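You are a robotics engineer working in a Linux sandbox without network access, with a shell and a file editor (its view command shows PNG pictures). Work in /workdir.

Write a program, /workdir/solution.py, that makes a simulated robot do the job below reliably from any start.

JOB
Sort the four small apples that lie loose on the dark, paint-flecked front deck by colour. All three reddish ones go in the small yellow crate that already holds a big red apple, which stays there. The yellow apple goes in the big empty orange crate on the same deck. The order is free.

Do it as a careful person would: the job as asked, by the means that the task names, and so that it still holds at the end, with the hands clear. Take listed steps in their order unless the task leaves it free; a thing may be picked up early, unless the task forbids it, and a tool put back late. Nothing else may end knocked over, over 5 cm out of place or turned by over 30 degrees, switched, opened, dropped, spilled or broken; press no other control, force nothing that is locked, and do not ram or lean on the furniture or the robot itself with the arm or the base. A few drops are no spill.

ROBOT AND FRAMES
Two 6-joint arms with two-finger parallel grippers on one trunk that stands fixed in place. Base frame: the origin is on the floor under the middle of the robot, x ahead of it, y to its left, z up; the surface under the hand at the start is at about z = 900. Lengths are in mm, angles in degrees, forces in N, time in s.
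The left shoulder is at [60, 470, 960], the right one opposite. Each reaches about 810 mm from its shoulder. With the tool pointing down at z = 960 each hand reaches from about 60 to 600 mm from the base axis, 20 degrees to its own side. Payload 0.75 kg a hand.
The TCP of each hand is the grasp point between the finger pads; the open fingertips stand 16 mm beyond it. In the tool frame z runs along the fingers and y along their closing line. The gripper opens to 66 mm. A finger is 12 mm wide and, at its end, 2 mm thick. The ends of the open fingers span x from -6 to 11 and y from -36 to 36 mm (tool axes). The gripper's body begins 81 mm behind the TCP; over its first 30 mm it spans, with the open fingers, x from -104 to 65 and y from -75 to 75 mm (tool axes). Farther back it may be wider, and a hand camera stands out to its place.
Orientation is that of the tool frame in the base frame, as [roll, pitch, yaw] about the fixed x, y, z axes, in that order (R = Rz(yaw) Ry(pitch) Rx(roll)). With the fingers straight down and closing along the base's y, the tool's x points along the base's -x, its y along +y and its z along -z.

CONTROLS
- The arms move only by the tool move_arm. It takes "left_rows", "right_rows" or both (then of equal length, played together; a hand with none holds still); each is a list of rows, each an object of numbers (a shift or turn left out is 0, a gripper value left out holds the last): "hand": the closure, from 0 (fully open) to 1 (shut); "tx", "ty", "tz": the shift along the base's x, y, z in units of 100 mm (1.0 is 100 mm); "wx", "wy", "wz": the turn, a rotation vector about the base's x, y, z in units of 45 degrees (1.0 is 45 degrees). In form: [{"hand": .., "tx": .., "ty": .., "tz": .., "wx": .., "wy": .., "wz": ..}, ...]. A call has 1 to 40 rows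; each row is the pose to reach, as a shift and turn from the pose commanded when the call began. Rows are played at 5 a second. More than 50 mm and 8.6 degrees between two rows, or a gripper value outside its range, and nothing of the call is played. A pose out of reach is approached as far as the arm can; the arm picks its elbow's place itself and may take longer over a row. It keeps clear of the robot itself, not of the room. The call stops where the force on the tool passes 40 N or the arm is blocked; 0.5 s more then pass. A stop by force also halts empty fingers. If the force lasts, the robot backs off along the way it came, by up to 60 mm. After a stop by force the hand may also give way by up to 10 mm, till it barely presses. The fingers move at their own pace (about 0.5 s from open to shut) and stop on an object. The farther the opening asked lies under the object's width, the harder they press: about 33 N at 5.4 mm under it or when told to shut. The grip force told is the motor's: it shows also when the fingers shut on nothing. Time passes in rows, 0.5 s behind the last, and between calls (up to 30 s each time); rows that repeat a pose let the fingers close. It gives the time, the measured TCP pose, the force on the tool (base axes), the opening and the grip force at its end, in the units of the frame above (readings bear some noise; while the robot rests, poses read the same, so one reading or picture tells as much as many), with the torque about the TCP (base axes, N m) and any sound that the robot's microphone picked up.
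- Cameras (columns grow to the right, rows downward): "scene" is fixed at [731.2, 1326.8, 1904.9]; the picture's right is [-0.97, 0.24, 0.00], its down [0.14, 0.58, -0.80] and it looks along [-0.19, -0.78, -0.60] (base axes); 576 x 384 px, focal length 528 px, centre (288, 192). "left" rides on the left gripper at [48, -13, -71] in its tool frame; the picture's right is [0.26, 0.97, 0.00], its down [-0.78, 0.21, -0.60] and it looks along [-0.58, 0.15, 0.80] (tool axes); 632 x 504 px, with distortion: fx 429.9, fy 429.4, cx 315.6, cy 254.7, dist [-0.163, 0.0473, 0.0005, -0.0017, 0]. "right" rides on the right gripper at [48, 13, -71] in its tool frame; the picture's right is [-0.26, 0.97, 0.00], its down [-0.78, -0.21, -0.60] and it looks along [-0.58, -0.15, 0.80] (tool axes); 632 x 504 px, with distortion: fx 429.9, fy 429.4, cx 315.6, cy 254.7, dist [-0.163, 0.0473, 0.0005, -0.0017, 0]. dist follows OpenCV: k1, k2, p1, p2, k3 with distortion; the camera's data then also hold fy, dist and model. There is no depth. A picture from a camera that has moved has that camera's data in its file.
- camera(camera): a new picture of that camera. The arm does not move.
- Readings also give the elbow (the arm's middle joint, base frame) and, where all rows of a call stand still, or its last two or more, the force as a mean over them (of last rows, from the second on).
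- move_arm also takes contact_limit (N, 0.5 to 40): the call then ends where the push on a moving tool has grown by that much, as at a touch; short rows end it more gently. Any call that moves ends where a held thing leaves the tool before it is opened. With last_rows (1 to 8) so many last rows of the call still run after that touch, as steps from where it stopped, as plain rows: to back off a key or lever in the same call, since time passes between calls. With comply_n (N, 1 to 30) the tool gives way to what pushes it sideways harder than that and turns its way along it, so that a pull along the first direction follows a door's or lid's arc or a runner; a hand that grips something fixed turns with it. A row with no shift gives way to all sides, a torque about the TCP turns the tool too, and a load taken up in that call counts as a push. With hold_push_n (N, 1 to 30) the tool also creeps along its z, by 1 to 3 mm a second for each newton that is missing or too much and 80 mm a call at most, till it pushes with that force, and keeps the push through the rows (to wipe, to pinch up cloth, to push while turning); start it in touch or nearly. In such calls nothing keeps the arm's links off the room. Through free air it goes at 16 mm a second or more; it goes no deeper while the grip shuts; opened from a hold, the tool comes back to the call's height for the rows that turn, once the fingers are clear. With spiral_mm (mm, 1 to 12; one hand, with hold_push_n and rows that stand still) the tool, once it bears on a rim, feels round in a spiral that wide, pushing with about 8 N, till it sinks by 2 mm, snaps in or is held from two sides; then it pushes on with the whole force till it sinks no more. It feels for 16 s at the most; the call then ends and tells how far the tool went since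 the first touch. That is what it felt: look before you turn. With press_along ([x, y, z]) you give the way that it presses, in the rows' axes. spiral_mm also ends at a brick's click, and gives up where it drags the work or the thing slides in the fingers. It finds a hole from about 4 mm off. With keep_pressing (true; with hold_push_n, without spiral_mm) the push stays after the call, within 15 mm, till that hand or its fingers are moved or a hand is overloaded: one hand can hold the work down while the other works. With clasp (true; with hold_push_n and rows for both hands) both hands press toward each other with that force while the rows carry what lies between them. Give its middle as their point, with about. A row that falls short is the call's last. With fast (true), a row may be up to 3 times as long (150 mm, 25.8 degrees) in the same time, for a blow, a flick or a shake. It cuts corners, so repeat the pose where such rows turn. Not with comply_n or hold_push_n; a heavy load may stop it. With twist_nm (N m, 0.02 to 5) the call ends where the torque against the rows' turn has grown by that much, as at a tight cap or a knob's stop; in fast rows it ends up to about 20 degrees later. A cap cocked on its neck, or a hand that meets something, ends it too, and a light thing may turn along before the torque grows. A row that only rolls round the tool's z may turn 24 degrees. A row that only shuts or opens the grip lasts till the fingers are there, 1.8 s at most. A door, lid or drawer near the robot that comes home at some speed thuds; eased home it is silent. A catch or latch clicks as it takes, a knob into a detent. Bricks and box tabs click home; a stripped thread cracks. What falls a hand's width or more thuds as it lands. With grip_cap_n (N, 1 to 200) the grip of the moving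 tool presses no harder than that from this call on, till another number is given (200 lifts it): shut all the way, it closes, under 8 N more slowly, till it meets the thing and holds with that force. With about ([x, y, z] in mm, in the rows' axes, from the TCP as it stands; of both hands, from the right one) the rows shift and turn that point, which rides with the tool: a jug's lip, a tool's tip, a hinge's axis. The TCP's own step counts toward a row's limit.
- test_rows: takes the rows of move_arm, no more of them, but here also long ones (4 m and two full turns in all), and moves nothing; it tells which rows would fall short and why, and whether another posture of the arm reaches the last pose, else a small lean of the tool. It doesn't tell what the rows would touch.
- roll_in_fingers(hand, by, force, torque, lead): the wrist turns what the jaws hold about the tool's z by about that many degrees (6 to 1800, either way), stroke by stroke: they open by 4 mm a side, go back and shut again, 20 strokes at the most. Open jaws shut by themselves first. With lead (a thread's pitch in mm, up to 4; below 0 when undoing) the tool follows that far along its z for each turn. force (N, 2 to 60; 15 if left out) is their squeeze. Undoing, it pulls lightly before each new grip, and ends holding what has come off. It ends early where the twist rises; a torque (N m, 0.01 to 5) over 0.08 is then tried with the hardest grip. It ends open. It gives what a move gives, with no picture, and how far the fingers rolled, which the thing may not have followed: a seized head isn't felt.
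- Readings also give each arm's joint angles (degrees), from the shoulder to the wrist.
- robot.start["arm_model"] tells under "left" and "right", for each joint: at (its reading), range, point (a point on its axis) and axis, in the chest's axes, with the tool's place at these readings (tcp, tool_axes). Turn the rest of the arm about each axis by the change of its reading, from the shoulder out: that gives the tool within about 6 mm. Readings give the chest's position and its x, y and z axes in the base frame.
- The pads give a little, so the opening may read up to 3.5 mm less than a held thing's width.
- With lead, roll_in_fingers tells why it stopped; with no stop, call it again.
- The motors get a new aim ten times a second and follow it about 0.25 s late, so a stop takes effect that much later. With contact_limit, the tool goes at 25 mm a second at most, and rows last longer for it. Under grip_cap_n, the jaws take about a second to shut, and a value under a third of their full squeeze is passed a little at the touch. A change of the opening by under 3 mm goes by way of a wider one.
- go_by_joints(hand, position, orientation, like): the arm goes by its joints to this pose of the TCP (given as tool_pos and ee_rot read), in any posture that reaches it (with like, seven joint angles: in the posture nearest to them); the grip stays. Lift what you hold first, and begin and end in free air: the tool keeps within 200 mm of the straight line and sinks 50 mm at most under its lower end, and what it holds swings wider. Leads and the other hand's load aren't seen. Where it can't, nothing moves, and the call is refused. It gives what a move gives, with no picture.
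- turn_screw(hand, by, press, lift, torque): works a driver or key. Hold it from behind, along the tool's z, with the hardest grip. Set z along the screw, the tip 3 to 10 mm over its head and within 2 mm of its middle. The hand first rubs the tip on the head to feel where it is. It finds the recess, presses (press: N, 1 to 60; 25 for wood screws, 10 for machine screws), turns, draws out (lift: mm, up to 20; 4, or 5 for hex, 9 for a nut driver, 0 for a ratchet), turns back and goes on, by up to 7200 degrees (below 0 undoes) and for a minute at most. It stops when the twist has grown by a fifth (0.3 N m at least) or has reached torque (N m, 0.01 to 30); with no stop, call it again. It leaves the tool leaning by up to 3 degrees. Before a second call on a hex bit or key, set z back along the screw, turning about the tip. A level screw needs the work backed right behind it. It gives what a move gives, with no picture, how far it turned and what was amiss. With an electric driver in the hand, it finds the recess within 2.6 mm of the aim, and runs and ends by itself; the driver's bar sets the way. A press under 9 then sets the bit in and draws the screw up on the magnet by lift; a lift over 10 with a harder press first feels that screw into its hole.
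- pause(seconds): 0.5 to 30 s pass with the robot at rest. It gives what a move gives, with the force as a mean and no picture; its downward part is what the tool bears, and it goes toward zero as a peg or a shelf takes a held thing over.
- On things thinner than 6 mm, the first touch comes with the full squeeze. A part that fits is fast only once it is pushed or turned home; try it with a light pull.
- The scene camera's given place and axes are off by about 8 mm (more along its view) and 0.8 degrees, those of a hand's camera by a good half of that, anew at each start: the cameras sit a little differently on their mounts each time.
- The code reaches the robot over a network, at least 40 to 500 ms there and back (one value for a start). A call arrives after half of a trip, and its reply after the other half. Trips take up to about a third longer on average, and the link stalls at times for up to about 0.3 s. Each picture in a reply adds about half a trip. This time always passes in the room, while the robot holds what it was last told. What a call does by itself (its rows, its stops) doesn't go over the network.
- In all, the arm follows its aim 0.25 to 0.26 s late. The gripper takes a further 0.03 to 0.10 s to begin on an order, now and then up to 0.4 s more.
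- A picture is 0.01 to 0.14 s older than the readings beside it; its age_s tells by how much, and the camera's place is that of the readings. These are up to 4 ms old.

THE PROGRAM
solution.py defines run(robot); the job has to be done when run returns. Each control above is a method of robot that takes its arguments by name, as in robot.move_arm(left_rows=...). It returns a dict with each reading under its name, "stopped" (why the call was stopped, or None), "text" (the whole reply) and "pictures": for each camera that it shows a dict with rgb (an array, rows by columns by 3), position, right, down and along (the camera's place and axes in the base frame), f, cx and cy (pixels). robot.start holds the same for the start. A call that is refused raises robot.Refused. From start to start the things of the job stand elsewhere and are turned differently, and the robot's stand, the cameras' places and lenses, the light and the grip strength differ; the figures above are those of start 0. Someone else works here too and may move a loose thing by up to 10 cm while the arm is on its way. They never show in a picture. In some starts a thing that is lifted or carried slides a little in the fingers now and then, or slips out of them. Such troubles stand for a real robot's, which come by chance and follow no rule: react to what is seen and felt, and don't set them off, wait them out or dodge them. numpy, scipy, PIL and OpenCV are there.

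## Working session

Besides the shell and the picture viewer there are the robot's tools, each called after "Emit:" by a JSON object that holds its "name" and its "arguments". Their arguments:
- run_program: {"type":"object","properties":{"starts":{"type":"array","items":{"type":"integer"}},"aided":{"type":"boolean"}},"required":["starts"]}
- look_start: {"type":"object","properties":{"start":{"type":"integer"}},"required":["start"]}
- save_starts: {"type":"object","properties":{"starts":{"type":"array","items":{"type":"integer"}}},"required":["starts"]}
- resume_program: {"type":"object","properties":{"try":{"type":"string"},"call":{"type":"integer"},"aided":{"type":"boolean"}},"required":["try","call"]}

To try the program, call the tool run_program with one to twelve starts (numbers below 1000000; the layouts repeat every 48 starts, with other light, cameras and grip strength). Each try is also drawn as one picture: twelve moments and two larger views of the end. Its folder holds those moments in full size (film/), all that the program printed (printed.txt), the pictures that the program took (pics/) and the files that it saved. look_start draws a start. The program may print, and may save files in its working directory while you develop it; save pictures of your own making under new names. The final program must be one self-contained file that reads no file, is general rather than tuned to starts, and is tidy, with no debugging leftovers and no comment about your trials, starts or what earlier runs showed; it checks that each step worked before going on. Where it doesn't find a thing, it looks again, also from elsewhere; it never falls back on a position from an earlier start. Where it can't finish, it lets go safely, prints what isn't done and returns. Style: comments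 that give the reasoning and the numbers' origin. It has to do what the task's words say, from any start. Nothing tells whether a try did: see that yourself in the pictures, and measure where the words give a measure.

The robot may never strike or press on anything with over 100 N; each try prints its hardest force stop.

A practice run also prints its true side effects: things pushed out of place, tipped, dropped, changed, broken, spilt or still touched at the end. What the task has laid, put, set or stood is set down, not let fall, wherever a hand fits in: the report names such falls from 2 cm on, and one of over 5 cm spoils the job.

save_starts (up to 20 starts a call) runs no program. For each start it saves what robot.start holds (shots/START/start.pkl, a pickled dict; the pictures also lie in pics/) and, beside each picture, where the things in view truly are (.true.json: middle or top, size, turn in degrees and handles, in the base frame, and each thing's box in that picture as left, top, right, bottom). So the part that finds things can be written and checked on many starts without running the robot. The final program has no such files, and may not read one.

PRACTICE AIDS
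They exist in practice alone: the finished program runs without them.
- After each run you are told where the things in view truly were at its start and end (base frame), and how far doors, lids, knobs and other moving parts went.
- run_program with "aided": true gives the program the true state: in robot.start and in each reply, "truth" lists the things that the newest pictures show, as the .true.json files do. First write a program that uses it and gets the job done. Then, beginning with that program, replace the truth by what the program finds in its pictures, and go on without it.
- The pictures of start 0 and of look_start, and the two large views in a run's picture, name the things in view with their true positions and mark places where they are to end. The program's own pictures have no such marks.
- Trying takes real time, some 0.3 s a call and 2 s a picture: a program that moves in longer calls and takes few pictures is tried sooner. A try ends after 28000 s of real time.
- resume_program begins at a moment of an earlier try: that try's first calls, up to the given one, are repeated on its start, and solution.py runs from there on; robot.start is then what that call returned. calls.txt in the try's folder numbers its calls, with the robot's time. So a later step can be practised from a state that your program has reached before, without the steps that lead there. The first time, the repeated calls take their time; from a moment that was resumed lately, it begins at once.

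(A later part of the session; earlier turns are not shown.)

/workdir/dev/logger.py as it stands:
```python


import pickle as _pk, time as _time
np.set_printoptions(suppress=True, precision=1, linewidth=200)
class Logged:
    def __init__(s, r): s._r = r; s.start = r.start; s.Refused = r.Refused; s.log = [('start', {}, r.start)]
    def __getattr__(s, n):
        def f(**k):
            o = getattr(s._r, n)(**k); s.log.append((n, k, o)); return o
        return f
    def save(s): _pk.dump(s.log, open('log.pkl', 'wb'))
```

```bash
cd /workdir && ls && wc -l parts/*.py && cat build.sh && cat parts/10_arm.py
```

```text
__pycache__
build.sh
dev
dump.py
g.png
g0.png
g1.png
g2.png
m_left0.png
m_left1.png
m_right0.png
m_right1.png
m_scene0.png
m_scene1.png
parts
pics
runs
shots
solution.py
start0
  337 parts/10_arm.py
  152 parts/20_things.py
  278 parts/30_see.py
   94 parts/35_calibrate.py
  158 parts/40_plan.py
  449 parts/50_job.py
 1468 total
#!/bin/bash
cd /workdir
if [ "$1" = final ]; then cat parts/*.py | grep -v '^ *DBG(' > solution.py; else cat parts/*.py dev/logger.py dev/debug.py $1 > solution.py; fi
python -m py_compile solution.py
import contextlib
import copy
import functools
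import itertools
from collections import Counter

import cv2
import numpy as np
from scipy.ndimage import gaussian_filter1d, map_coordinates, maximum_filter
from scipy.optimize import least_squares
from scipy.spatial.transform import Rotation

X, Y, Z = np.eye(3)
norm = np.linalg.norm


class Setback(Exception):
    """A step did not work out; the job looks again and goes on from what it sees."""


def turn(vector):
    """Rotation matrices for rotation vectors given in degrees."""
    vector = np.asarray(vector, float)
    return Rotation.from_rotvec(vector.reshape(-1, 3), degrees=True).as_matrix().reshape(vector.shape + (3,))


def about(axis, angle):
    return turn(np.multiply.outer(angle, axis))


def turn_between(old, new):
    return Rotation.from_matrix(new @ old.T).as_rotvec(degrees=True)


def unit(vector):
    return vector / np.maximum(norm(vector, axis=-1, keepdims=True), 1e-9)


def angle(a, b):
    return np.degrees(np.arccos(np.clip((unit(a) * unit(b)).sum(-1), -1, 1)))


def grid(*values):
    """All combinations of the values, one to a row."""
    return np.stack(np.meshgrid(*values), -1).reshape(-1, len(values)).astype(float)


def camera_axes(picture):
    return np.array([picture["right"], picture["down"], picture["along"]])


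def evolve(cost, bounds, niches, keep=220):
    """Sample within the bounds, then vary the best of each niche; gives these, cheapest first."""
    random = np.random.default_rng(0)
    low, high = np.array(bounds, float).T
    samples = random.uniform(low, high, (3000 * len(low), len(low)))
    for spread in (0.1, 0.07, 0.05, 0.03, 0.02, 0.01, None):
        costs = cost(samples)
        order = np.argsort(costs)
        firsts = np.unique((samples[order] - low) // niches, axis=0, return_index=True)[1]
        best = order[np.sort(firsts)[:keep]]
        if spread is None:
            return samples[best], costs[best]
        changes = random.normal(size=(25, len(best), len(low))) * spread * (high - low)
        changes[0] = 0
        changes *= random.random(changes.shape) < 0.6
        samples = np.clip(samples[best] + changes, low, high).reshape(-1, len(low))


# ---------------------------------------------------------------------------------------------
# Arms
# ---------------------------------------------------------------------------------------------

# Distances between the joint points of robot.start["arm_model"]. The upper arm is cranked, so
# that the arm is straight when the elbow reads CRANK.
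UPPER_ARM, FOREARM, WRIST_TO_TCP, CRANK = 305.9, 300.0, 199.7, 11.3
# Joint angles q are those of waist, shoulder, elbow, forearm roll, wrist pitch and spin. These
# limits are their ranges less a few degrees, and 15 degrees short of a straight elbow or wrist.
JOINT_MIN = np.array([-120, -95, 27, -90, 15, -171])
JOINT_MAX = np.array([120, 66, 150, 90, 122, 171])
# Where shoulder and elbow move in opposite senses, their friction of up to 6 N m reads as a force
# on the arm's lever. On a lever shorter than this, that comes near the 40 N that stop a move.
STRETCHED = 165.0
OPEN, EMPTY = 66.0, 25.0  # the full opening, and one below which the fingers hold no apple
ROW_KEYS = ("tx", "ty", "tz", "wx", "wy", "wz")
FINGERS_DOWN = np.diag([-1.0, 1.0, -1.0])
# The open gripper as rows of balls (first, last, count; a ball is x, y, z and radius in the tool
# frame), from the given spans and from pictures of it. One half is listed, the other mirrors it.
FINGER = np.vstack([np.linspace(*row) for row in [
    ((7, 34, 15, 2), (27, 59, -45, 2), 7), ((-1, 34, 15, 2), (-24, 59, -50, 2), 7),  # its outer edges
    ((17, 38, -15, 2), (27, 42, -45, 2), 4), ((-14, 38, -18, 2), (-24, 42, -50, 2), 4)]])  # its inner edges
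HALF_GRIPPER = np.vstack([FINGER] + [np.linspace(*row) for row in [
    ((-14, 54, -62, 8), (14, 54, -62, 8), 3),  # the finger's carriage
    ((-16, 73, -77, 3), (16, 73, -77, 3), 3), ((-24, 71, -95, 6), (14, 71, -95, 6), 3),  # the rail's end
    ((-103, 21, -104, 5), (-58, 21, -121, 5), 4), ((-32, 8, -90, 9), (-32, 8, -110, 9), 2),  # the bracket
    ((25, 6, -86, 7), (38, 6, -86, 7), 2), ((-8, 2, -128, 34), (0, 2, -170, 40), 2)]])  # camera stalk, motors


def lever(q):
    """The elbow's distance from the line between shoulder and TCP, in the arm's plane."""
    bend, roll, pitch = np.radians([q[..., 2] - CRANK, q[..., 3], q[..., 4]])
    hand = WRIST_TO_TCP * (np.cos(pitch) + 1j * np.sin(pitch) * np.cos(roll))
    return UPPER_ARM * np.sin(np.minimum(np.angle(UPPER_ARM + np.exp(1j * bend) * (FOREARM + hand)), np.pi / 2))


class Arm:
    """One arm: its true joint angles q and TCP pose p, R, and moves that make up for its friction."""

    def __init__(self, robot, side):
        self.robot, self.side = robot, side
        self.sign = 1 if side == "left" else -1
        self.shoulder = np.array([60.0, 470.0 * self.sign, 960.0])
        self.bias = np.zeros(6)  # how far the joints truly stand from their readings
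        self.offset = np.zeros(3)  # how far the shoulder truly lies from its given place
        self.loaded = False
        self.read(robot.start)
        self.goal, self.sense = self.q, np.ones(6)  # where the joints were sent, and which way they went last
        self.command = None  # the joint angles that rows count from; None while they aren't known
        self.rough = True  # whether they are known only to a centimetre, as after a stop by force
        picture = robot.start["pictures"][side]
        self.given_lens = (picture["position"] - self.p) @ self.R
        self.given_axes = camera_axes(picture) @ self.R
        self.mount(self.given_lens, self.given_axes)

    # Readings

    def read(self, reply):
        self.locate(np.array(reply[self.side + "_tool_pos"], float),
                    Rotation.from_euler("xyz", reply[self.side + "_ee_rot"], degrees=True).as_matrix())
        self.opening = reply[self.side + "_opening"]
        DBG(setattr(self, 'force', np.array(reply[self.side + "_ft_force"], float)) or '')

    def locate(self, p, R):
        self.q = self.joints(p + self.offset, R) + self.bias
        self.p, self.R = self.pose(self.q)

    def as_read(self, q):
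        p, R = self.pose(q - self.bias)
        return p - self.offset, R

    def photograph(self):
        """A picture from the hand. Its camera's place is a fresher reading of the pose, too."""
        picture = self.robot.camera(camera=self.side)["pictures"][self.side]
        R = Rotation.from_matrix(camera_axes(picture).T @ self.given_axes).as_matrix()
        self.locate(picture["position"] - R @ self.given_lens, R)
        return picture

    def mount(self, lens, axes):
        """Set the camera's place and axes in the tool frame. Its housing lies behind the lens."""
        self.lens, self.lens_axes = lens, axes
        self.gripper = np.vstack([HALF_GRIPPER, HALF_GRIPPER * [1, -1, 1, 1], np.r_[lens - 12.5 * axes[2], 13]])

    def camera(self, q, error=np.zeros(12)):
        """The camera's place and axes. An error adds to bias (6) and offset (3), and turns the camera (3)."""
        p, R = self.pose(q + error[..., :6])
        R = R @ turn(error[..., 9:])
        return p + error[..., 6:9] + R @ self.lens, self.lens_axes @ np.swapaxes(R, -1, -2)

    def correct(self, error):
        """Take in the error that a calibration has found."""
        self.bias, self.q, self.goal, self.command = np.array([self.bias, self.q, self.goal, self.command]) + error[:6]
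        self.offset, self.shoulder = np.array([self.offset, self.shoulder]) + error[6:9]
        self.p, self.R = self.pose(self.q)
        self.mount(turn(error[9:]) @ self.lens, self.lens_axes @ turn(error[9:]).T)

    # Kinematics and shape

    def joints(self, p, R):
        """Joint angles (elbow up) for poses; a pose out of reach gives a straight elbow."""
        wrist = p - WRIST_TO_TCP * R[..., 2] - self.shoulder
        cos_bend = ((wrist ** 2).sum(-1) - UPPER_ARM ** 2 - FOREARM ** 2) / (2 * UPPER_ARM * FOREARM)
        bend = np.arccos(np.clip(cos_bend, -1, 1))
        waist = np.arctan2(wrist[..., 1], wrist[..., 0])
        upper = (np.arctan2(norm(wrist[..., :2], axis=-1), wrist[..., 2])
                 - np.arctan2(FOREARM * np.sin(bend), UPPER_ARM + FOREARM * np.cos(bend)))
        waist, upper, bend = np.degrees([waist, upper, bend])
        m = about(Y, -upper - bend) @ about(Z, -waist) @ R
        roll, pitch, spin = np.degrees([np.arctan2(m[..., 1, 2], m[..., 0, 2]),
                                        np.arccos(np.clip(m[..., 2, 2], -1, 1)),
                                        np.arctan2(m[..., 2, 1], -m[..., 2, 0])])
        return np.stack([waist, upper - CRANK, bend + CRANK, roll, pitch, spin], -1)

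    def pose(self, q):
        waist, upper, elbow, roll, pitch, spin = q.T
        fore = about(Z, waist) @ about(Y, upper + elbow)
        R = fore @ about(Z, roll) @ about(Y, pitch) @ about(Z, spin)
        return self.elbow(q) + FOREARM * fore[..., 2] + WRIST_TO_TCP * R[..., 2], R

    def elbow(self, q):
        return self.shoulder + UPPER_ARM * (about(Z, q[..., 0]) @ about(Y, q[..., 1] + CRANK))[..., 2]

    def attitude(self, p, lean, side_lean, spin):
        """Fingers down, then leaning away from the shoulder and sideways, spun about their length.

        With no spin they close across the arm's plane and the camera is on the shoulder's side.
        """
        out = p - self.shoulder
        bearing = np.degrees(np.arctan2(out[..., 1], out[..., 0]))
        return about(Z, bearing) @ about(Y, -lean) @ about(X, side_lean) @ about(Z, spin) @ FINGERS_DOWN

    def least_lean(self, p, span=585.0):
        """The outward lean at which the wrist is no farther than span from the shoulder."""
        out = p - self.shoulder
        far = norm(out, axis=-1)
        at_tcp = np.arccos(np.clip((far ** 2 + WRIST_TO_TCP ** 2 - span ** 2) / (2 * far * WRIST_TO_TCP), -1, 1))
        return np.maximum(0, np.degrees(np.arccos(-out[..., 2] / far) - at_tcp))

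    def gripper_points(self, p, R):
        return p[..., None, :] + self.gripper[:, :3] @ np.swapaxes(R, -1, -2)

    def fingers(self):
        """Points along each finger's edges, in the tool frame and at the present opening."""
        return [(FINGER[:, :3] - (OPEN - self.opening) / 2 * Y) * [1, side, 1] for side in (-1, 1)]

    def limbs(self):
        """The arm as a few convex parts, each given by points and a thickness round them."""
        body = self.gripper_points(self.p, self.R)[self.gripper[:, 2] < -55]
        bones = [self.shoulder, self.elbow(self.q), self.p - WRIST_TO_TCP * self.R[:, 2], body.mean(0)]
        return ([(self.p + finger @ self.R.T, 8) for finger in self.fingers()] + [(body, 16)]
                + [(np.array(ends), 42) for ends in itertools.pairwise(bones)])

    # Moves

    def lifted(self, q, height):
        """Shoulder and elbow lift together, the wrist gives a little: near the deck, that is straight up."""
        way = np.array([0, -1, -0.2, 0, 0.3, 0])
        return q + way * height / norm(self.pose(q + way)[0] - self.pose(q)[0])

    def above(self, q, level):
        """Lifted, if need be, till all of the hand and what it holds is above the level."""
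        for _ in range(2):
            p, R = self.pose(q)
            lowest = min((self.gripper_points(p, R)[:, 2] - self.gripper[:, 3]).min(), p[2] - 40 * self.loaded)
            q = self.lifted(q, max(level - lowest, 0))
        return q

    def travel(self, q, level):
        """Go up to the level, and over to the joint angles or, if they are lower, to above them."""
        way = [self.above(point, level) for point in np.linspace(self.above(self.goal, level), self.above(q, level), 10)]
        # Back from a stretch it goes over a ridge, so that shoulder and elbow first both lift, then both sink.
        bent = next((number for number, point in enumerate(way) if lever(point) > STRETCHED), -1)
        if way[bent][1] < way[0][1] and way[bent][2] > way[0][2]:
            ridge = (way[0] + way[bent]) / 2
            ridge[1:3] = way[bent][1] - 2, way[0][2] - 2
            way[1:bent] = [ridge]
        self.move(*way)
        if self.rough:
            self.anchor(self.goal)

    def touch_down(self, q, step):
        """The last stretch of a descent. The hand would end as much too low as it is now, so aim off by that."""
        with contextlib.suppress(Setback):  # a touch just short of the end is as good as arriving
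            self.move(self.lifted(q, np.clip(self.pose(self.goal)[0][2] - self.p[2], -4, 10)), step=step)
        self.check_arrival(q, 11)

    def check_arrival(self, q, tolerance):
        """The arm is so soft that something can hold it back by centimetres before a force stops it."""
        short = norm(self.p - self.pose(q)[0])
        DBG('  short' if short > 7 else '', *[short, self.p - self.pose(q)[0], self.q] * int(short > 7))
        if short > tolerance:
            self.goal = self.q
            raise Setback(f"the {self.side} hand ends {short:.0f} mm from its aim")

    def grip(self, opening):
        """A stop by force halts the fingers too, but it also ends the push, so they are told again."""
        if all(self.send([{"hand": 1 - opening / OPEN}]) for _ in range(5)):
            raise Setback(f"the {self.side} fingers keep being stopped")

    def move(self, *goals, step=35.0):
        """Pass through the joint angles, by about step mm a row. A stop that friction explains doesn't end that."""
        way = []
        for start, end in itertools.pairwise([self.goal, *goals]):
            count = max(norm(self.pose(end)[0] - self.pose(start)[0]) / step, np.abs(end - start).max() / 7)
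            way += list(np.linspace(start, end, int(count) + 2)[1:])
        for _ in range(8):
            stopped = self.play(way)
            if not stopped:
                return self.check_arrival(self.goal, 20)
            if "force" not in stopped or lever(self.q) > STRETCHED:
                break
            way = way[np.argmin(norm(way - self.q, axis=1)) + 1:] or way[-1:]
        raise Setback(f"the {self.side} arm: {stopped}")

    def lead(self, q):
        """The command that takes the joints on to q.

        Each comes to rest off its command by an amount that depends on the way it went last (readings
        against commands; the shoulder's is for a reach of 500 mm). Left so, a lifted hand ends 35 mm low.
        """
        self.sense = np.where(np.abs(q - self.goal) > 0.01, q - self.goal, self.sense)
        self.goal = q
        lag = np.where(self.sense > 0, [-0.1, 0.3, -0.07, 0, -0.17, 0], [0.1, 2.45, 0.8, 0, 0.35, 0])
        lag[1] *= norm((self.pose(q)[0] - self.shoulder)[:2]) / 500
        return q - lag

    def play(self, way):
        """Play the way as rows of at most 50 mm and 8.6 degrees. Gives the reason if they weren't all played."""
        if self.command is None:
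            self.anchor(self.lifted(self.q, 8))
        steps = []
        for start, end in itertools.pairwise([self.command, *map(self.lead, way)]):
            (p0, R0), (p1, R1) = self.pose(start), self.pose(end)
            count = max(norm(p1 - p0) / 47, norm(turn_between(R0, R1)) / 7.3)
            steps += list(np.linspace(start, end, int(count) + 2)[1:])
        # 16 rows turn by 120 degrees at most, where rotation vectors still add up nearly straight.
        for first in range(0, len(steps), 16):
            p0, R0 = self.as_read(self.command)
            part = steps[first:first + 16]
            self.command = part[-1]
            stopped = self.send([dict(zip(ROW_KEYS, np.r_[(p - p0) / 100, turn_between(R0, R) / 45].tolist()))
                                 for p, R in map(self.as_read, part)])
            if stopped:
                return stopped
        return None

    def send(self, rows):
        reply = self.robot.move_arm(**{self.side + "_rows": rows})
        self.read(reply)
        stopped = reply["stopped"] or "out of reach" in reply["text"] and "out of reach"
        if stopped:
            DBG('  STOP', stopped[:200], self.q, lever(self.q), self.force)
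            self.goal, self.rough = self.q, True
            self.command = self.q if "now the measured one" in reply["text"] else None
        return stopped

    def anchor(self, q):
        """Make the command known, by a short move to q: only go_by_joints takes an absolute pose."""
        command = self.lead(q)
        p, R = self.as_read(command)
        like = np.insert((command - self.bias) * [-self.sign, 1, 1, -self.sign, 1, -self.sign], 2, 0)
        try:
            self.read(self.robot.go_by_joints(
                hand=self.side, position=p.tolist(), like=like.tolist(),
                orientation=Rotation.from_matrix(R).as_euler("xyz", degrees=True).tolist()))
            self.rough = False
        finally:
            self.command = command
```

```bash
cd /workdir && cat parts/50_job.py
```

```text
# ---------------------------------------------------------------------------------------------
# The job
# ---------------------------------------------------------------------------------------------

COUNTS = {"red": 3, "yellow": 1, "big": 1}
SNUG = 32.6  # from this girth on, an apple may go between the open fingers only where it is narrowest
WIDE, JAMMED = 61.5, 65.2  # the least openings on such an apple, and on one that jams
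PARKED = [0, -18, 84, 0, 114]  # in front of its own shoulder and high up, a hand is clear of everything


class Hold:
    """How an apple that has just been gripped sits in the fingers, in the tool frame."""

    def __init__(self, arm, apple):
        self.arm, self.radius = arm, apple.girth
        self.up, self.snug = arm.R[2], arm.opening > WIDE
        self.in_hand = (apple.centre - arm.p) @ arm.R * [1, 0, 1]  # the fingers have centred it between them
        self.shown = find_held(arm, arm.photograph(), self.radius)

    def check(self, picture):
        """Follow the apple if it has slid by more than the 2 or 3 mm that pictures of it differ anyway."""
        if self.arm.opening < EMPTY:
            raise Setback("the fingers are empty")
        slide = find_held(self.arm, picture, self.radius) - self.shown
        if norm(slide) > 3.5:
            self.in_hand, self.shown = self.in_hand + slide, self.shown + slide
            raise Setback(f"the apple has slid by {norm(slide):.0f} mm in the fingers")


class Job:
    """Keeps a map of the crates and apples, and sorts by it."""

    def __init__(self, robot):
        self.robot = robot
        self.setbacks = (Setback, robot.Refused)
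        self.arms = [Arm(robot, "left"), Arm(robot, "right")]
        small, big = Crate("yellow", 0.48, 345, 245, 85.7), Crate("orange", 0.275, 490, 345, 101.5)
        self.crates = [small, big]
        self.home = {"red": small, "big": small, "yellow": big}
        self.apples = []
        self.deck = []  # places that are known to be on the deck
        self.mirages = []  # places where the scene camera showed an apple and a closer look none
        self.scene = View(robot.start["pictures"]["scene"])

    # Getting about

    def nearest_arm(self, point):
        return min(self.arms, key=lambda arm: norm(arm.shoulder[:2] - point[:2]))

    def level(self, *points):
        """The height that clears all that a hand passes over between the points."""
        way = np.linspace(points[0], points[-1], 12)
        rims = [crate.rim for crate in self.crates if crate.fit is None or crate.outside(way).min() < 170]
        return max([DECK + 70] + rims) + 20

    def go(self, arm, q):
        """Go to the joint angles or to above them. One arm works at a time."""
        for other in self.arms:
            if other is not arm:
                self.park(other)
        arm.travel(q, self.level(arm.p, arm.pose(q)[0]))

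    def park(self, arm):
        q = np.r_[PARKED, arm.goal[5]]
        if norm(arm.goal - q) > 5:
            arm.travel(q, self.level(arm.p, arm.pose(q)[0]))

    # Looking

    def scene_view(self):
        view = View(self.robot.camera(camera="scene")["pictures"]["scene"], self.scene.eye, self.scene.axes)
        for arm in self.arms:
            view.hide(arm.limbs() + [(arm.p[None], 48)] * arm.loaded)
        return view

    def hand_view(self, arm, picture=None, q=None):
        if picture is None:
            picture, q = arm.photograph(), arm.q
        p, R = arm.pose(q)
        view = View(picture, *arm.camera(q))
        view.from_hand = True
        view.hide([(p + finger @ R.T, 3) for finger in arm.fingers()] + [(p[None], 42)] * arm.loaded)
        return view

    def look_at(self, arm, point, distance=280, slant=20):
        self.go(arm, plan_look(arm, point, distance, self.level(point), slant))
        view = self.hand_view(arm)
        return view, self.observe(view)

    def viewpoints(self):
        """Places to look at in a search: the crates, then the deck by about a picture's width."""
        points = [crate.place(crate.fit, np.array([[share * crate.half[0], 0, DECK + 30]]))[0]
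                  for crate in self.crates if crate.fit is not None for share in (0, -0.5, 0.5)]
        return points + [np.array([x, y, DECK + 30]) for y in (-350, -170, 10, 190, 370, 550) for x in (390, 620)]

    def find_crates(self):
        """Where the scene camera shows less than two sides of a crate, the hands look for it."""
        for crate in self.crates:
            fit, share = find_crate([self.scene], crate)
            points = sorted(self.viewpoints(), key=lambda point: share and norm(point[:2] - fit[:2]))
            while share < 0.35:
                if not points:
                    raise Setback(f"the {crate.colour} crate is nowhere to be seen")
                point = points.pop(0)
                arm = self.nearest_arm(point)
                self.go(arm, plan_look(arm, point, 380, self.level(point) + 50, 45))
                fit, share = find_crate([self.hand_view(arm)], crate)
            crate.fit = fit

    def survey(self, arm, crate):
        """Pictures of the crate and its loose apples, from wrist postures that tell the joints' errors apart."""
        middle = np.r_[crate.fit[:2], DECK + 50]
        loose = np.median([a.centre for a in self.astray() if self.home[a.colour] is crate] or [middle - 150 * X], 0)
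        near, far = sorted((middle, loose), key=lambda point: norm(point - arm.shoulder))
        shots = []
        for point, wrist in ((near, (0, 100)), (middle, (-45, 55)), (far, (0, 30)), (middle, (45, 55))):
            self.go(arm, plan_look(arm, point, 2.2 * crate.half[0], self.level(point) + 15, 40, wrist))
            shots.append((arm.photograph(), arm.q))
        arm.mount(*find_mount(arm, [picture for picture, _ in shots]))
        return shots

    def calibrate(self):
        """Find the crates, let each hand look at its part of the work, and bring all views to agree."""
        for arm in self.arms:
            self.park(arm)
        self.scene, self.apples = self.scene_view(), []
        self.find_crates()
        self.note_apples(self.scene)
        shots = {arm: self.survey(arm, crate)
                 for arm, crate in zip(self.arms[::-1], sorted(self.crates, key=lambda crate: crate.fit[1]))}
        before = [crate.fit for crate in self.crates]
        self.observe(self.scene_view())
        if max(map(Crate.off_by, self.crates, before)) > 12:
            raise Setback("a crate was moved while the hands were looking")
        looks = {arm: [(self.hand_view(arm, picture, q), q) for picture, q in shots[arm]] for arm in shots}
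        for _ in range(3):
            views, errors = align(self.scene, looks, self.crates, self.apples)
            # One camera can mistake a crate that is partly hidden from it, so all views search again.
            fits = [find_crate(views, crate)[0] for crate in self.crates]
            DBG('recheck', *map(Crate.off_by, self.crates, fits))
            if max(map(Crate.off_by, self.crates, fits)) < 12:
                break
            for crate, fit in zip(self.crates, fits):
                crate.fit = fit
        self.scene = views[0]
        DBG('calib', *errors.values(), [c.fit for c in self.crates], crates=self.crates)
        for arm, error in errors.items():
            arm.correct(error)
            for picture, q in shots[arm]:
                self.note_apples(self.hand_view(arm, picture, q + error[:6]))
        self.deck = [crate.fit[:2] for crate in self.crates]

    def observe(self, *views):
        """Bring the map up to date. Gives the apples that the last view shows."""
        for crate in self.crates:
            share = settle(views, crate, (6, 3), [1, 1, 0.3])
            if share < 0.7:
                fit, better = find_crate(views, crate, crate.fit[:, None] + np.outer([130, 130, 45], [-1, 1]))
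                if better > max(share + 0.12, 0.3):
                    DBG('crate moved', crate.colour, fit - crate.fit, share * 100, better * 100)
                    self.shift_crate(crate, fit)
        return [self.note_apples(view) for view in views][-1]

    def shift_crate(self, crate, fit):
        """A crate that was moved has taken its apples along."""
        for apple in self.apples:
            if apple.crate is crate:
                local = (apple.fit - crate.fit) * [1, 1, 0] @ about(Z, crate.fit[2])
                apple.fit, apple.doubt = np.r_[crate.place(fit, local[None])[0, :2], apple.radius], 15.0
        crate.fit = fit

    def note_apples(self, view):
        """Take in the apples that a view shows, and forget those whose place it shows to be empty.

        Only a hand's view can show that: the machine or leaves may hide an apple from the scene camera.
        """
        found = find_apples(view, self.crates)
        old, new = list(self.apples), []
        for apple in found:
            same = min(old, key=lambda other: norm(other.centre - apple.centre), default=None)
            if same and norm(same.centre - apple.centre) < 40:
                old.remove(same)
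                apple.inherit(same)
                new.append(apple)
            elif view.from_hand or all(norm(apple.centre - place) > 10 for place in self.mirages):
                new.append(apple)
        for apple in old:
            in_sight, fruit, cold = np.ravel(skin_evidence(view, apple, apple.fit[None], self.crates))
            missed = view.from_hand and in_sight >= 0.5
            apple.doubt += 5 * missed
            # An apple may have much the same tint as the crate that it lies in.
            if not missed or fruit > (0.05 if apple.crate else 0.2) and cold < 0.5:
                new.append(apple)
        # One too many of a colour: those astray will get a close look, a doubtful one at home is dropped.
        new.sort(key=lambda apple: apple.doubt * (apple.crate is self.home[apple.colour]))
        self.apples = [apple for number, apple in enumerate(new)
                       if sum(other.colour == apple.colour for other in new[:number]) < COUNTS[apple.colour]
                       or apple.crate is not self.home[apple.colour] or apple.doubt < 8]
        return found

    def search(self):
        """Look about with the hands till one of the missing apples turns up."""
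        missing = len(self.missing())
        for point in self.viewpoints():
            with contextlib.suppress(*self.setbacks):
                self.look_at(self.nearest_arm(point), point, 320, 40)
            if len(self.missing()) < missing:
                return

    def things(self, but=None):
        return self.crates + [apple for apple in self.apples if apple is not but]

    def astray(self):
        return [a for a in self.apples if a.colour != "big" and a.crate is not self.home[a.colour]]

    def missing(self):
        return list((Counter(COUNTS) - Counter(a.colour for a in self.apples if a.sighted)).elements())

    def known_at(self, place, within):
        """The small apple that the map has at about this place."""
        near = [a for a in self.astray() if norm(a.centre - place) < within]
        if not near:
            raise Setback("the apple isn't where it was")
        return min(near, key=lambda apple: norm(apple.centre - place))

    # Handling

    def inspect(self, arm, apple):
        """Look at an apple from straight above. Gives it as seen from there, and that view."""
        view, found = self.look_at(arm, apple.centre, 190, 4)
        for seen in found:
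            if norm(seen.centre - apple.centre) < 40:
                if seen.colour != apple.colour or seen not in self.astray():
                    raise Setback("a closer look doesn't show the same apple")
                return seen, view
        if apple.tries > 1 or apple not in self.apples:
            self.apples = [other for other in self.apples if other is not apple]
            self.mirages.append(apple.centre)
        raise Setback("the apple isn't where it was")

    def transfer(self, apple):
        """Take an apple to its crate or, where no hand reaches both, to the deck between the arms."""
        crate = self.home[apple.colour]
        arms = sorted(self.arms, key=lambda arm: arm is not self.nearest_arm(crate.fit))
        arms = [arm for arm in arms if norm(apple.centre - arm.shoulder) < REACH]
        apple.tries += 1
        if not arms:
            raise Setback(f"no hand reaches the {apple.colour} apple")
        arm = arms[-1] if apple.tries % 3 == 0 else arms[0]
        apple, view = self.inspect(arm, apple)

        more = sum(other.colour == apple.colour for other in self.astray()) - 1
        snug = apple.girth > SNUG - (not more)
        narrow = narrowest(view, apple) if snug else None
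        things = self.things(but=apple)
        attitudes, costs = plan_grasps(arm, apple, things, narrow)
        # A tight grasp waits for a second try, since taking its neighbours may make room.
        if costs[0] >= (45 if apple.tries == 1 else UNFIT):
            raise Setback(f"the {arm.side} hand has no room to grasp the {apple.colour} apple")
        goal, more = (crate, more) if arm is self.nearest_arm(crate.fit) else (self.halfway(apple), 0)
        release, in_hand, cost = plan_release(arm, goal.floor(), things, apple.girth, snug, more, attitudes[:, 2], costs)
        if cost >= UNFIT:
            raise Setback(f"the {arm.side} hand has no room to set the {apple.colour} apple down")
        attitudes, costs = plan_grasps(arm, apple, things, narrow, in_hand[2], release[1][2])
        DBG('plan', arm.side, apple.colour, apple.fit, apple.girth, 'snug', snug, 'slant', angle(view.eye - apple.centre, Z), 'cost', cost, costs[0], 'q', arm.joints(apple.centre, attitudes[0]).round(), apple=apple, narrow=narrowest(view, apple))
        apple = self.pick(arm, apple, attitudes[0], in_hand)
        self.carry(arm, apple, goal, more)

    def halfway(self, apple):
        """A free patch of deck near both arms. The deck is convex, so it lies all between places on it."""
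        self.deck.append(apple.fit[:2])
        shares = np.random.default_rng(0).dirichlet(np.full(len(self.deck), 0.5), 3000)
        points = np.c_[shares @ self.deck, np.full(len(shares), DECK + 30)]
        room = np.min([crate.outside(points) for crate in self.crates]
                      + [other.distance(points) for other in self.apples if other is not apple], axis=0)
        far = np.max([norm(points - arm.shoulder, axis=1) for arm in self.arms], axis=0)
        return Patch(points[np.argmax(np.minimum(room, 90) - 0.3 * far)])

    def pick(self, arm, apple, R, in_hand):
        """Close in along the fingers, aiming anew from each picture, and grip. Gives the apple as last seen."""
        def short_by(ahead, above=0):
            return arm.joints(apple.centre - R @ [PAD, 0, ahead] + above * way_out(R), R)

        def room():
            return grasp_clearance(arm, apple.centre - R @ in_hand, R, apple, self.things())

        planned = room()
        self.go(arm, short_by(STANDOFF + 25))
        self.observe(self.scene_view(), self.hand_view(arm))
        apple = self.known_at(apple.centre, 15)
        if room() < min(planned - 8, 0):
            raise Setback("something has come into the way of the grasp")
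        for ahead in (STANDOFF, 36):
            arm.move(short_by(ahead), step=12)
            view = self.hand_view(arm)
            view.mark_fruit(self.crates)
            settle([view], apple, (10, 5, 3), [10, 10, 3], self.crates)
            (edged,), (bare,) = rim_evidence(view, apple, apple.fit[None], self.crates, 2.5)
            DBG('  seen', (apple.centre - arm.p) @ arm.R, apple.radius, edged * 100, bare * 100, 'room', planned, 'off', arm.p - arm.pose(arm.goal)[0])
            if edged < max(0.35, 1.5 * bare):
                apple.doubt = 20.0
                raise Setback("the apple isn't in front of the fingers")
        try:
            # The last stretch is downward: then fingers that rub on the apple can't push it away.
            arm.move(short_by(in_hand[2], 25), step=7)
            arm.touch_down(short_by(in_hand[2]), step=7)
            arm.grip(0)
            DBG('  grip', arm.opening, (apple.centre - arm.p) @ arm.R - in_hand, arm.force)
            if not 45 < arm.opening < JAMMED:
                apple.radii = [SNUG + 1] * 20 if arm.opening > WIDE else apple.radii
                raise Setback(f"the fingers don't hold the apple well: they are {arm.opening:.1f} mm apart")
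        except self.setbacks:
            apple.doubt = 20.0
            self.let_go(arm, self.things(but=apple), apple.ground)
            raise
        arm.loaded = True
        self.apples.remove(apple)
        self.deck.append(apple.fit[:2])
        DBG('  held', arm.photograph() and '', held=apple.centre, crate=self.home[apple.colour])
        return apple

    def carry(self, arm, apple, goal, more):
        """Put the held apple down at the goal or, if that keeps failing, back where it lay."""
        hold = Hold(arm, apple)
        for place in [goal] * 6 + [apple.crate or Patch(apple.centre)] * 4:
            try:
                self.lower(arm, hold, place, more * (place is goal))
                break
            except self.setbacks as setback:
                print(setback)
                DBG('SETBACK', setback, arm.p, arm.force, arm.opening)
                arm.grip(0)
                if arm.opening < EMPTY:
                    self.look_for_fallen(arm, apple)
                    raise Setback(f"the {apple.colour} apple slipped out of the fingers") from setback
        things = self.things()
        apple.fit = np.r_[(arm.p + arm.R @ hold.in_hand)[:2], apple.girth]
        apple.crate, apple.doubt, apple.sighted = place if place in self.crates else None, 10.0, False
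        self.apples.append(apple)
        self.let_go(arm, things, apple.ground)
        self.look_at(arm, np.r_[(apple.fit + (apple.crate or apple).fit)[:2] / 2, apple.centre[2]])

    def lower(self, arm, hold, place, more):
        """Carry the apple over the place, see that all is still as planned, and lower the apple onto it."""
        (p, R), in_hand, cost = plan_release(arm, place.floor(), self.things(), hold.radius, hold.snug, more,
                                             hold.up[None], 0, hold.in_hand)
        if cost >= UNFIT:
            raise Setback(f"the {arm.side} hand has no room to set the apple down")
        q, spot = arm.joints(p, R), p + R @ in_hand

        def room():
            return release_clearance(arm, p, R, in_hand, hold.radius, self.things(), DECK)

        planned = room()
        if arm.p[2] < self.level(arm.p):
            arm.move(arm.lifted(arm.goal, 30), step=10)
        self.go(arm, q)
        picture = arm.photograph()
        self.observe(self.scene_view(), self.hand_view(arm, picture, arm.q))
        DBG('  put', cost, 'gap', planned, room(), 'spot', spot, 'tip', angle(R[2], hold.up), 'lean', angle(R[2], -Z), 'q', q.round(), lever(q), arm.opening)
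        hold.check(picture)
        if room() < min(planned - 4, 5) or any((c.outside(spot) < 0) != (c is place) for c in self.crates):
            raise Setback("the place for the apple isn't as it was")
        arm.move(arm.lifted(q, 20), step=15)
        DBG('  hover', arm.p - arm.pose(arm.goal)[0])
        arm.touch_down(arm.lifted(q, -1), step=5)
        DBG('  down', arm.photograph() and '', arm.p - p, arm.force, arm.opening, held=arm.p + arm.R @ in_hand, crate=place if place in self.crates else self.crates[0])
        if arm.opening < EMPTY:
            raise Setback("the fingers are empty")

    def let_go(self, arm, things, ground):
        """Open and slide the fingers off the apple; one that jams between them is twisted loose."""
        down, width = arm.goal, arm.opening
        for twist in (0, 25, 45, 65):
            if twist:
                arm.grip(0)
                arm.move(arm.lifted(down, -2), step=6)
            arm.grip(OPEN)
            arm.loaded = False
            if twist:
                turned = max((down + np.eye(6)[5] * spin for spin in (twist, -twist)),
                             key=lambda q: clearance(arm, *arm.pose(q), things, ground) - strain(arm, q))
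                arm.move(arm.lifted(turned, -6), step=3)
            out = 40 * way_out(arm.R)
            p, R = arm.pose(arm.lifted(arm.goal, out[2]))
            arm.move(arm.joints(p + out * [1, 1, 0], R), step=8)
            if width < WIDE:
                return
            # Only an apple that has come along keeps the fingers from closing this little.
            arm.grip(WIDE - 4)
            DBG('  loose?', arm.opening)
            if arm.opening < WIDE - 1:
                arm.grip(OPEN)
                return
        raise Setback("the apple is jammed between the fingers")

    def look_for_fallen(self, arm, apple):
        below = np.r_[arm.p[:2], DECK + 30]
        arm.loaded = False
        arm.move(arm.above(arm.goal, self.level(arm.p)))
        arm.grip(OPEN)
        self.robot.pause(seconds=3)  # it may still be rolling
        self.look_at(arm, below)
        crate = np.r_[self.home[apple.colour].fit[:2], DECK + 30]
        self.look_at(self.nearest_arm(crate), crate)

    # The whole job

    def next_apple(self):
        """The yellow one first, so that the arms change over once; the widest last, when the deck is clear."""
        self.observe(self.scene_view())
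        DBG('map', *[f"{a.colour[0]}{'' if a.crate is None else '@' + a.crate.colour[0]}{a.fit.round()}±{a.doubt:.0f}" for a in self.apples])
        return min((apple for apple in self.astray() if apple.tries < 6), default=None,
                   key=lambda apple: (apple.tries, apple.colour != "yellow", apple.girth))

    def run(self):
        searches = 3
        for _ in range(30):
            try:
                if not self.deck:
                    self.calibrate()
                apple = self.next_apple()
                if apple is None:
                    # With the hands out of the way, the scene camera checks once more.
                    for arm in self.arms:
                        self.park(arm)
                    apple = self.next_apple()
                if searches and ("big" in self.missing() or self.missing() and apple is None):
                    searches -= 1
                    self.search()
                elif apple:
                    self.transfer(apple)
                else:
                    break
            except self.setbacks as setback:
                print(setback)
                DBG('SETBACK', setback, [(a.p, a.force) for a in self.arms])
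        for arm in self.arms:
            with contextlib.suppress(*self.setbacks):
                self.park(arm)
        undone = ([f"a {a.colour} apple isn't in the {self.home[a.colour].colour} crate" for a in self.astray()]
                  + [f"a {colour} apple wasn't found" for colour in self.missing()])
        print("Not done: " + "; ".join(undone) + "." if undone else "All four apples are sorted.")


def run(robot):
    Job(robot).run()
```

```bash
cd /workdir && cat runs/016_start97/dbg.txt | cut -c1-220 | head -300
```

```text
#36 align 0y:47/48 0o:32/33 1y:25/26 2y:20/25 3y:21/23 4y:22/25 5o:37/38 6y:16/16 6o:25/25 7y:25/25 7o:7/7 8o:19/23
#36 recheck 0.4 0.1
#36 calib [-0.3 -0.4 -0.5 -0.3  1.2  3.6  1.7  0.1  0.7  0.5  0.1  0.1] [ 0.  -0.2  0.3 -0.7 -2.3  0.6 -3.5  1.9  2.3  0.2 -0.1  0. ] [array([ 733.7, -172. ,   90.2]), array([649.5, 461.8,   0.5])] TRUE [-4.7  2.  -0.2] 
#37 map r[ 534. -167.   34.]±5 r[503. -84.  32.]±5 y[518.  41.  30.]±5 r[ 503. -305.   33.]±5 b@y[ 795. -271.   43.]±7
#42 plan left yellow [518.8  38.4  29.5] 30.1 snug False slant 3.8 cost 0.3 0.6 q [-43.  45.  49.  -1.  63.   1.] TRUE 58.0 [-1.8  0.6  0.5] narrow@93
#48   seen [ 2.1  0.3 55.5] 30.1 99.4 0.6 room 15.3 off [-1.2  1.  -2. ]
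#50   seen [ 1.8  0.2 34.6] 30.0 97.4 2.6 room 15.3 off [-0.6  0.1 -1.8]
#53   grip 54.7 [-1.2  0.8 -2.9] [-12.   12.   -0.1]
#54   held  RELERR [-0.8 -1.6 -0. ] tilt 4
#60   put 0.7 gap 15.9 15.6 spot [576.1 391.7 934.1] tip 0.7 lean 23.9 q [-9. 22. 89. -1. 46.  2.] 266.1 54.7
#61   hover [-0.7  1.4 -2.3]
#63   down  [-0.2  1.3  0.5] [2.9 0.4 5.3] 54.7 RELERR [ 1.1 -0.6  1.4] tilt 3
#69 map r[ 534. -167.   34.]±5 r[503. -84.  32.]±5 r[ 503. -305.   33.]±5 y@o[578. 392.  30.]±4 b@y[ 795. -271.   43.]±7
#73 plan right red [501.4 -76.3  33.4] 31.7 snug False slant 2.6 cost 12.4 1.5 q [ 47.  33.  72. -20.  50.  59.] TRUE 60.0 [ 0.6 -1.7 -1. ] narrow@90
#79   seen [ 2.5 -0.3 58.7] 34.3 99.4 0.6 room 17.6 off [-1.1 -0.2  1. ]
#81   seen [ 1.4  1.4 36.7] 34.7 91.5 2.2 room 17.6 off [-1.1 -1.6  0. ]
#84   grip 52.2 [ 0.6 -0.6  0.5] [1.1 0.4 6. ]
#85   held  RELERR [-7.5 -2.5 -2.2] tilt 0
#90   put 8.1 gap 9.7 9.7 spot [ 755.4 -180.8  935.5] tip 29.6 lean 56.3 q [23. 57. 38. -2. 29.  1.] 122.3 52.1
#91   hover [-1.  -0.3 -6.3]
#92   short 8.2 [0.8 0.7 8.1] [22.9 55.7 37.8 -2.1 28.9  0.7]
#92   short 14.5 [ 0.9  0.7 14.5] [22.9 55.7 37.8 -2.1 28.9  0.7]
#92 SETBACK the right hand ends 15 mm from its aim [ 753.5 -181.1  954.9] [-15.1  -4.6   6.3] 51.5
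#94   STOP stopped in row 4 (right hand): the force on the tool passed its limit at 40 N (the readings are from after the stop); the commanded pose is now the measured one [22.9 54.5 38.  -1.8 29.3  0.4] 122.5 [-20.5  -8
#95   short 13.3 [ 1.2  0.3 13.3] [22.9 53.2 36.2 -2.  29.9  0.5]
#96   short 13.7 [ 3.4  2.1 13.1] [22.9 49.6 33.9 -2.1 31.7 -0.3]
#99   put 8.3 gap 8.8 8.7 spot [ 754.9 -182.2  935.5] tip 30.3 lean 56.7 q [23. 56. 39. -2. 28. -1.] 125.4 51.5
#100   hover [ 0.1 -0.  -2.3]
#101   short 12.0 [ 1.2  0.7 11.9] [22.9 55.2 39.1 -2.4 27.7 -0.3]
#101   short 14.3 [ 1.2  0.7 14.3] [22.9 55.2 39.1 -2.4 27.7 -0.3]
#101 SETBACK the right hand ends 14 mm from its aim [ 753.3 -182.4  954.7] [ 5.   2.8 10.9] 51.5
#106   put 14.5 gap 6.1 6.0 spot [ 684.1 -156.6  944. ] tip 14.5 lean 37.2 q [23. 57. 27. 14. 62. 19.] 118.8 51.5
#107   hover [-0.6 -0.6 -6.7]
#109   down  [-0.9 -0.8  2.4] [6.7 1.4 5.3] 51.5 RELERR [-9.5 -4.1 -4.4] tilt 17
#112   STOP stopped in row 2 (right hand): the force on the tool passed its limit at 40 N (the readings are from after the stop); the commanded pose is now the measured one [21.5 49.2 31.5 15.4 61.  16.2] 131.3 [-30.3 -1
#114   short 12.8 [ 0.6  0.3 12.8] [ 26.2  33.7  39.5  -0.1  63.4 151.6]
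#117 map r[ 534. -167.   34.]±5 r[ 503. -305.   33.]±5 y@o[579. 392.  29.]±4 r@y[ 673. -149.   32.]±4 b@y[ 795. -271.   43.]±7
#120 plan right red [ 502.6 -305.    33.9] 31.8 snug False slant 0.5 cost 9.8 4.0 q [21. 25. 80.  0. 75. -0.] TRUE 61.0 [-0.6  3.  -1.5] narrow@52
#126   seen [ 2.9 -0.7 57.9] 34.3 100.0 0.0 room 23.8 off [-0.4  0.4  0.2]
#128   seen [ 3.2 -0.9 36.3] 34.4 99.8 0.2 room 23.8 off [-0.1  0.5  0.4]
#131   grip 55.5 [ 1.4 -0.2  0. ] [1.  0.4 7.2]
#132   held  RELERR [ 1.6 -1.5 -2. ] tilt 0
#138   put 9.3 gap 7.1 7.1 spot [ 749.1 -196.9  935.6] tip 52.1 lean 52.4 q [ 23.  56.  38. -11.  35.  54.] 127.2 55.5
#139   hover [-2.3  1.2 -2. ]
#140   short 9.2 [0.1 0.8 9.2] [ 23.2  54.6  38.3 -11.1  34.3  54.1]
#140   short 11.2 [ 0.1  0.8 11.2] [ 23.2  54.6  38.3 -11.1  34.3  54.1]
#140 SETBACK the right hand ends 11 mm from its aim [ 748.5 -199.1  951. ] [-24.2 -10.5   5.5] 55.5
#142   STOP stopped in row 4 (right hand): the force on the tool passed its limit at 40 N (the readings are from after the stop); the commanded pose is now the measured one [ 23.3  53.2  38.  -11.2  34.8  54.5] 127.8 [-4
#143   short 10.1 [ 0.8  1.7 10. ] [ 23.3  52.6  36.1 -10.8  36.   54.1]
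#144   short 7.8 [-2.3  0.5  7.4] [ 23.3  44.8  41.7 -15.9  33.8  61.4]
#147   put 8.8 gap 6.6 6.5 spot [ 748.2 -204.6  935.6] tip 53.3 lean 53.6 q [ 23.  54.  42. -16.  32.  61.] 137.1 55.5
#148   hover [-1.3 -1.4 -3.1]
#149   short 8.1 [-0.6  0.   8.1] [ 23.2  52.4  43.1 -15.8  31.4  61.2]
#149   short 11.2 [-0.5 -0.  11.2] [ 23.2  52.4  43.1 -15.8  31.4  61.2]
#149 SETBACK the right hand ends 11 mm from its aim [ 746.7 -207.7  950.9] [-25.7 -12.    3.9] 55.5
#154   put 9.1 gap 7.2 7.2 spot [ 746.7 -204.7  935.6] tip 50.1 lean 50.4 q [ 23.  55.  37. -11.  38.  54.] 128.7 55.5
#155   hover [-0.6  0.3 -2.3]
#156   short 9.0 [0.2 0.7 9. ] [ 22.8  54.5  37.4 -10.9  37.6  54. ]
#156   short 11.3 [ 0.2  0.7 11.3] [ 22.8  54.5  37.4 -10.9  37.6  54. ]
#156 SETBACK the right hand ends 11 mm from its aim [ 746.3 -206.8  951.1] [-29.4 -11.7   3.1] 55.5
#159   STOP stopped in row 2 (right hand): the force on the tool passed its limit at 40 N (the readings are from after the stop); the commanded pose is now the measured one [ 22.7  51.3  36.3 -10.5  39.   53.9] 127.0 [8.
#160   short 8.3 [ 1.5 -0.1  8.1] [ 23.1  46.5  38.3 -14.3  35.6  58.9]
#163   put 8.9 gap 6.7 6.6 spot [ 748.1 -203.1  935.6] tip 52.8 lean 53.1 q [ 23.  54.  41. -15.  33.  59.] 135.2 55.5
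#164   hover [-1.8  0.8 -3.8]
#165   short 7.6 [-0.7  1.   7.5] [ 23.3  53.   41.7 -14.8  32.6  59.4]
#165   short 11.4 [-0.6  1.  11.3] [ 23.3  53.   41.7 -14.8  32.6  59.4]
#165 SETBACK the right hand ends 11 mm from its aim [ 746.6 -205.1  951. ] [-23.2 -11.3   4.7] 55.5
#170   put 9.3 gap 5.9 6.0 spot [ 745.1 -207.   935.6] tip 51.1 lean 51.4 q [ 22.  53.  41. -11.  34.  57.] 137.9 55.5
#171   hover [-1.2 -0.8 -6.2]
#172   short 11.1 [ 0.8 -0.6 11.1] [ 22.5  52.7  41.4 -11.3  34.3  57.8]
#172 SETBACK the right hand ends 11 mm from its aim [ 745.3 -210.8  950.8] [6.  2.3 8.2] 55.5
#177   put 9.4 gap 6.4 6.4 spot [ 749.5 -181.2  935.6] tip 55.5 lean 55.8 q [22. 55. 40.  6. 29. 33.] 128.9 55.5
#178   hover [-0.  -1.3 -4.9]
#179   short 7.3 [ 1.  -0.9  7.2] [21.7 54.6 40.2  5.9 28.6 32.8]
#179   short 12.1 [ 1.1 -0.9 12. ] [21.7 54.6 40.2  5.9 28.6 32.8]
#179 SETBACK the right hand ends 12 mm from its aim [ 750.1 -185.2  951.7] [-17.6  -5.9   5. ] 55.5
#185   put 0.4 gap 21.8 21.8 spot [ 511.9 -313.8  928.6] tip 0.0 lean 0.3 q [19. 27. 77.  0. 76.  1.] 251.7 53.7
#185 SETBACK the apple has slid by 6 mm in the fingers [ 508.5 -314.7 1043.8] [19.   8.   2.1] 53.7
#189   put 0.0 gap 16.3 16.3 spot [ 511.9 -313.8  928.6] tip 0.0 lean 0.3 q [19. 27. 77.  0. 76.  1.] 251.5 53.7
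#190   hover [ 0.1 -1.5 -4.4]
#192   down  [ 0.4 -1.   2.2] [3.6 1.  7.1] 52.8 RELERR [ 1.2 -0.3  0.3] tilt 7
#198 map r[ 534. -167.   34.]±5 r[ 512. -313.   33.]±4 y@o[579. 392.  29.]±4 r@y[ 673. -149.   32.]±4 b@y[ 784. -281.   42.]±8
#200 plan right red [ 533.3 -168.1   34.1] 34.4 snug True slant 0.2 cost 17.5 8.3 q [ 45.  31.  81. -47.  55.  90.] TRUE 66.0 [-1.3 -0.9  0.3] narrow@64
#206   seen [ 2.8 -1.6 59. ] 33.6 76.3 23.7 room 19.1 off [-1.1  0.6  0.3]
#208   seen [-1.1 -0.1 36.9] 34.4 76.5 23.5 room 19.1 off [-1.8  0.5 -1.3]
#211   grip 60.7 [-2.3 -0.3 -0.9] [-2.   0.2  5.2]
#212   held  RELERR [2.8 0.6 1.1] tilt 4
#217   put 10.2 gap 7.9 7.9 spot [ 746.9 -197.9  943. ] tip 33.1 lean 54.2 q [22. 54. 42. -5. 30. 54.] 135.5 60.7
#218   short 9.6 [-1.6 -0.6 -9.5] [22.3 52.6 42.2 -5.2 30.9 53.5]
#218   hover [-1.6 -0.6 -9.5]
#219   short 10.0 [-0.7 -0.2 10. ] [22.4 52.8 42.3 -5.6 30.2 53.8]
#220   down  [-1.2 -0.3  9.1] [-31.9 -11.6   1.2] 60.6 RELERR [ 0.9  0.4 -5.2] tilt 34
#224   short 8.7 [-0.4 -1.   8.6] [ 21.2  31.1  46.8   7.5  54.5 141.8]
#226 map r[ 512. -313.   33.]±4 y@o[579. 392.  29.]±4 r@y[ 673. -149.   32.]±4 r@y[ 753. -193.   36.]±7 b@y[ 784. -281.   42.]±8
#229 plan right red [ 511.7 -313.6   33.8] 31.9 snug True slant 0.6 cost 5.4 0.7 q [ 11.  18.  94.  23.  57. 112.] TRUE 61.0 [-0.7  2.6 -1.4] narrow@51
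#235   seen [ 4.1 -0.  57.5] 34.6 90.6 3.1 room 20.0 off [-1.6 -1.4 -0.6]
#237   seen [ 3.5 -0.2 36.9] 35.1 96.9 0.0 room 20.0 off [-0.5 -1.5  1.2]
#240   grip 54.6 [-0.1  0.1  0. ] [5.4 0.  8.8]
#241   held  RELERR [ 2.9  1.9 -2.6] tilt 0
#248   put 6.2 gap 8.2 8.1 spot [ 688.6 -235.7  939. ] tip 6.9 lean 27.3 q [  21.   53.   33.   -3.   67. -160.] 142.2 54.6
#249   hover [-0.6  1.9 -2.8]
#251   down  [-1.2  2.   2.7] [-0.8  0.   6.4] 54.6 RELERR [ 3.8  1.4 -4.7] tilt 6
#259 map y@o[579. 392.  29.]±4 r@y[ 694. -229.   34.]±4 r@y[ 673. -149.   32.]±4 r@y[ 753. -193.   36.]±7 b@y[ 784. -281.   42.]±8
#262 map y@o[579. 392.  29.]±4 r@y[ 694. -229.   34.]±4 r@y[ 673. -149.   32.]±4 r@y[ 753. -193.   36.]±7 b@y[ 784. -281.   42.]±8
#262 real time 1213.6
```

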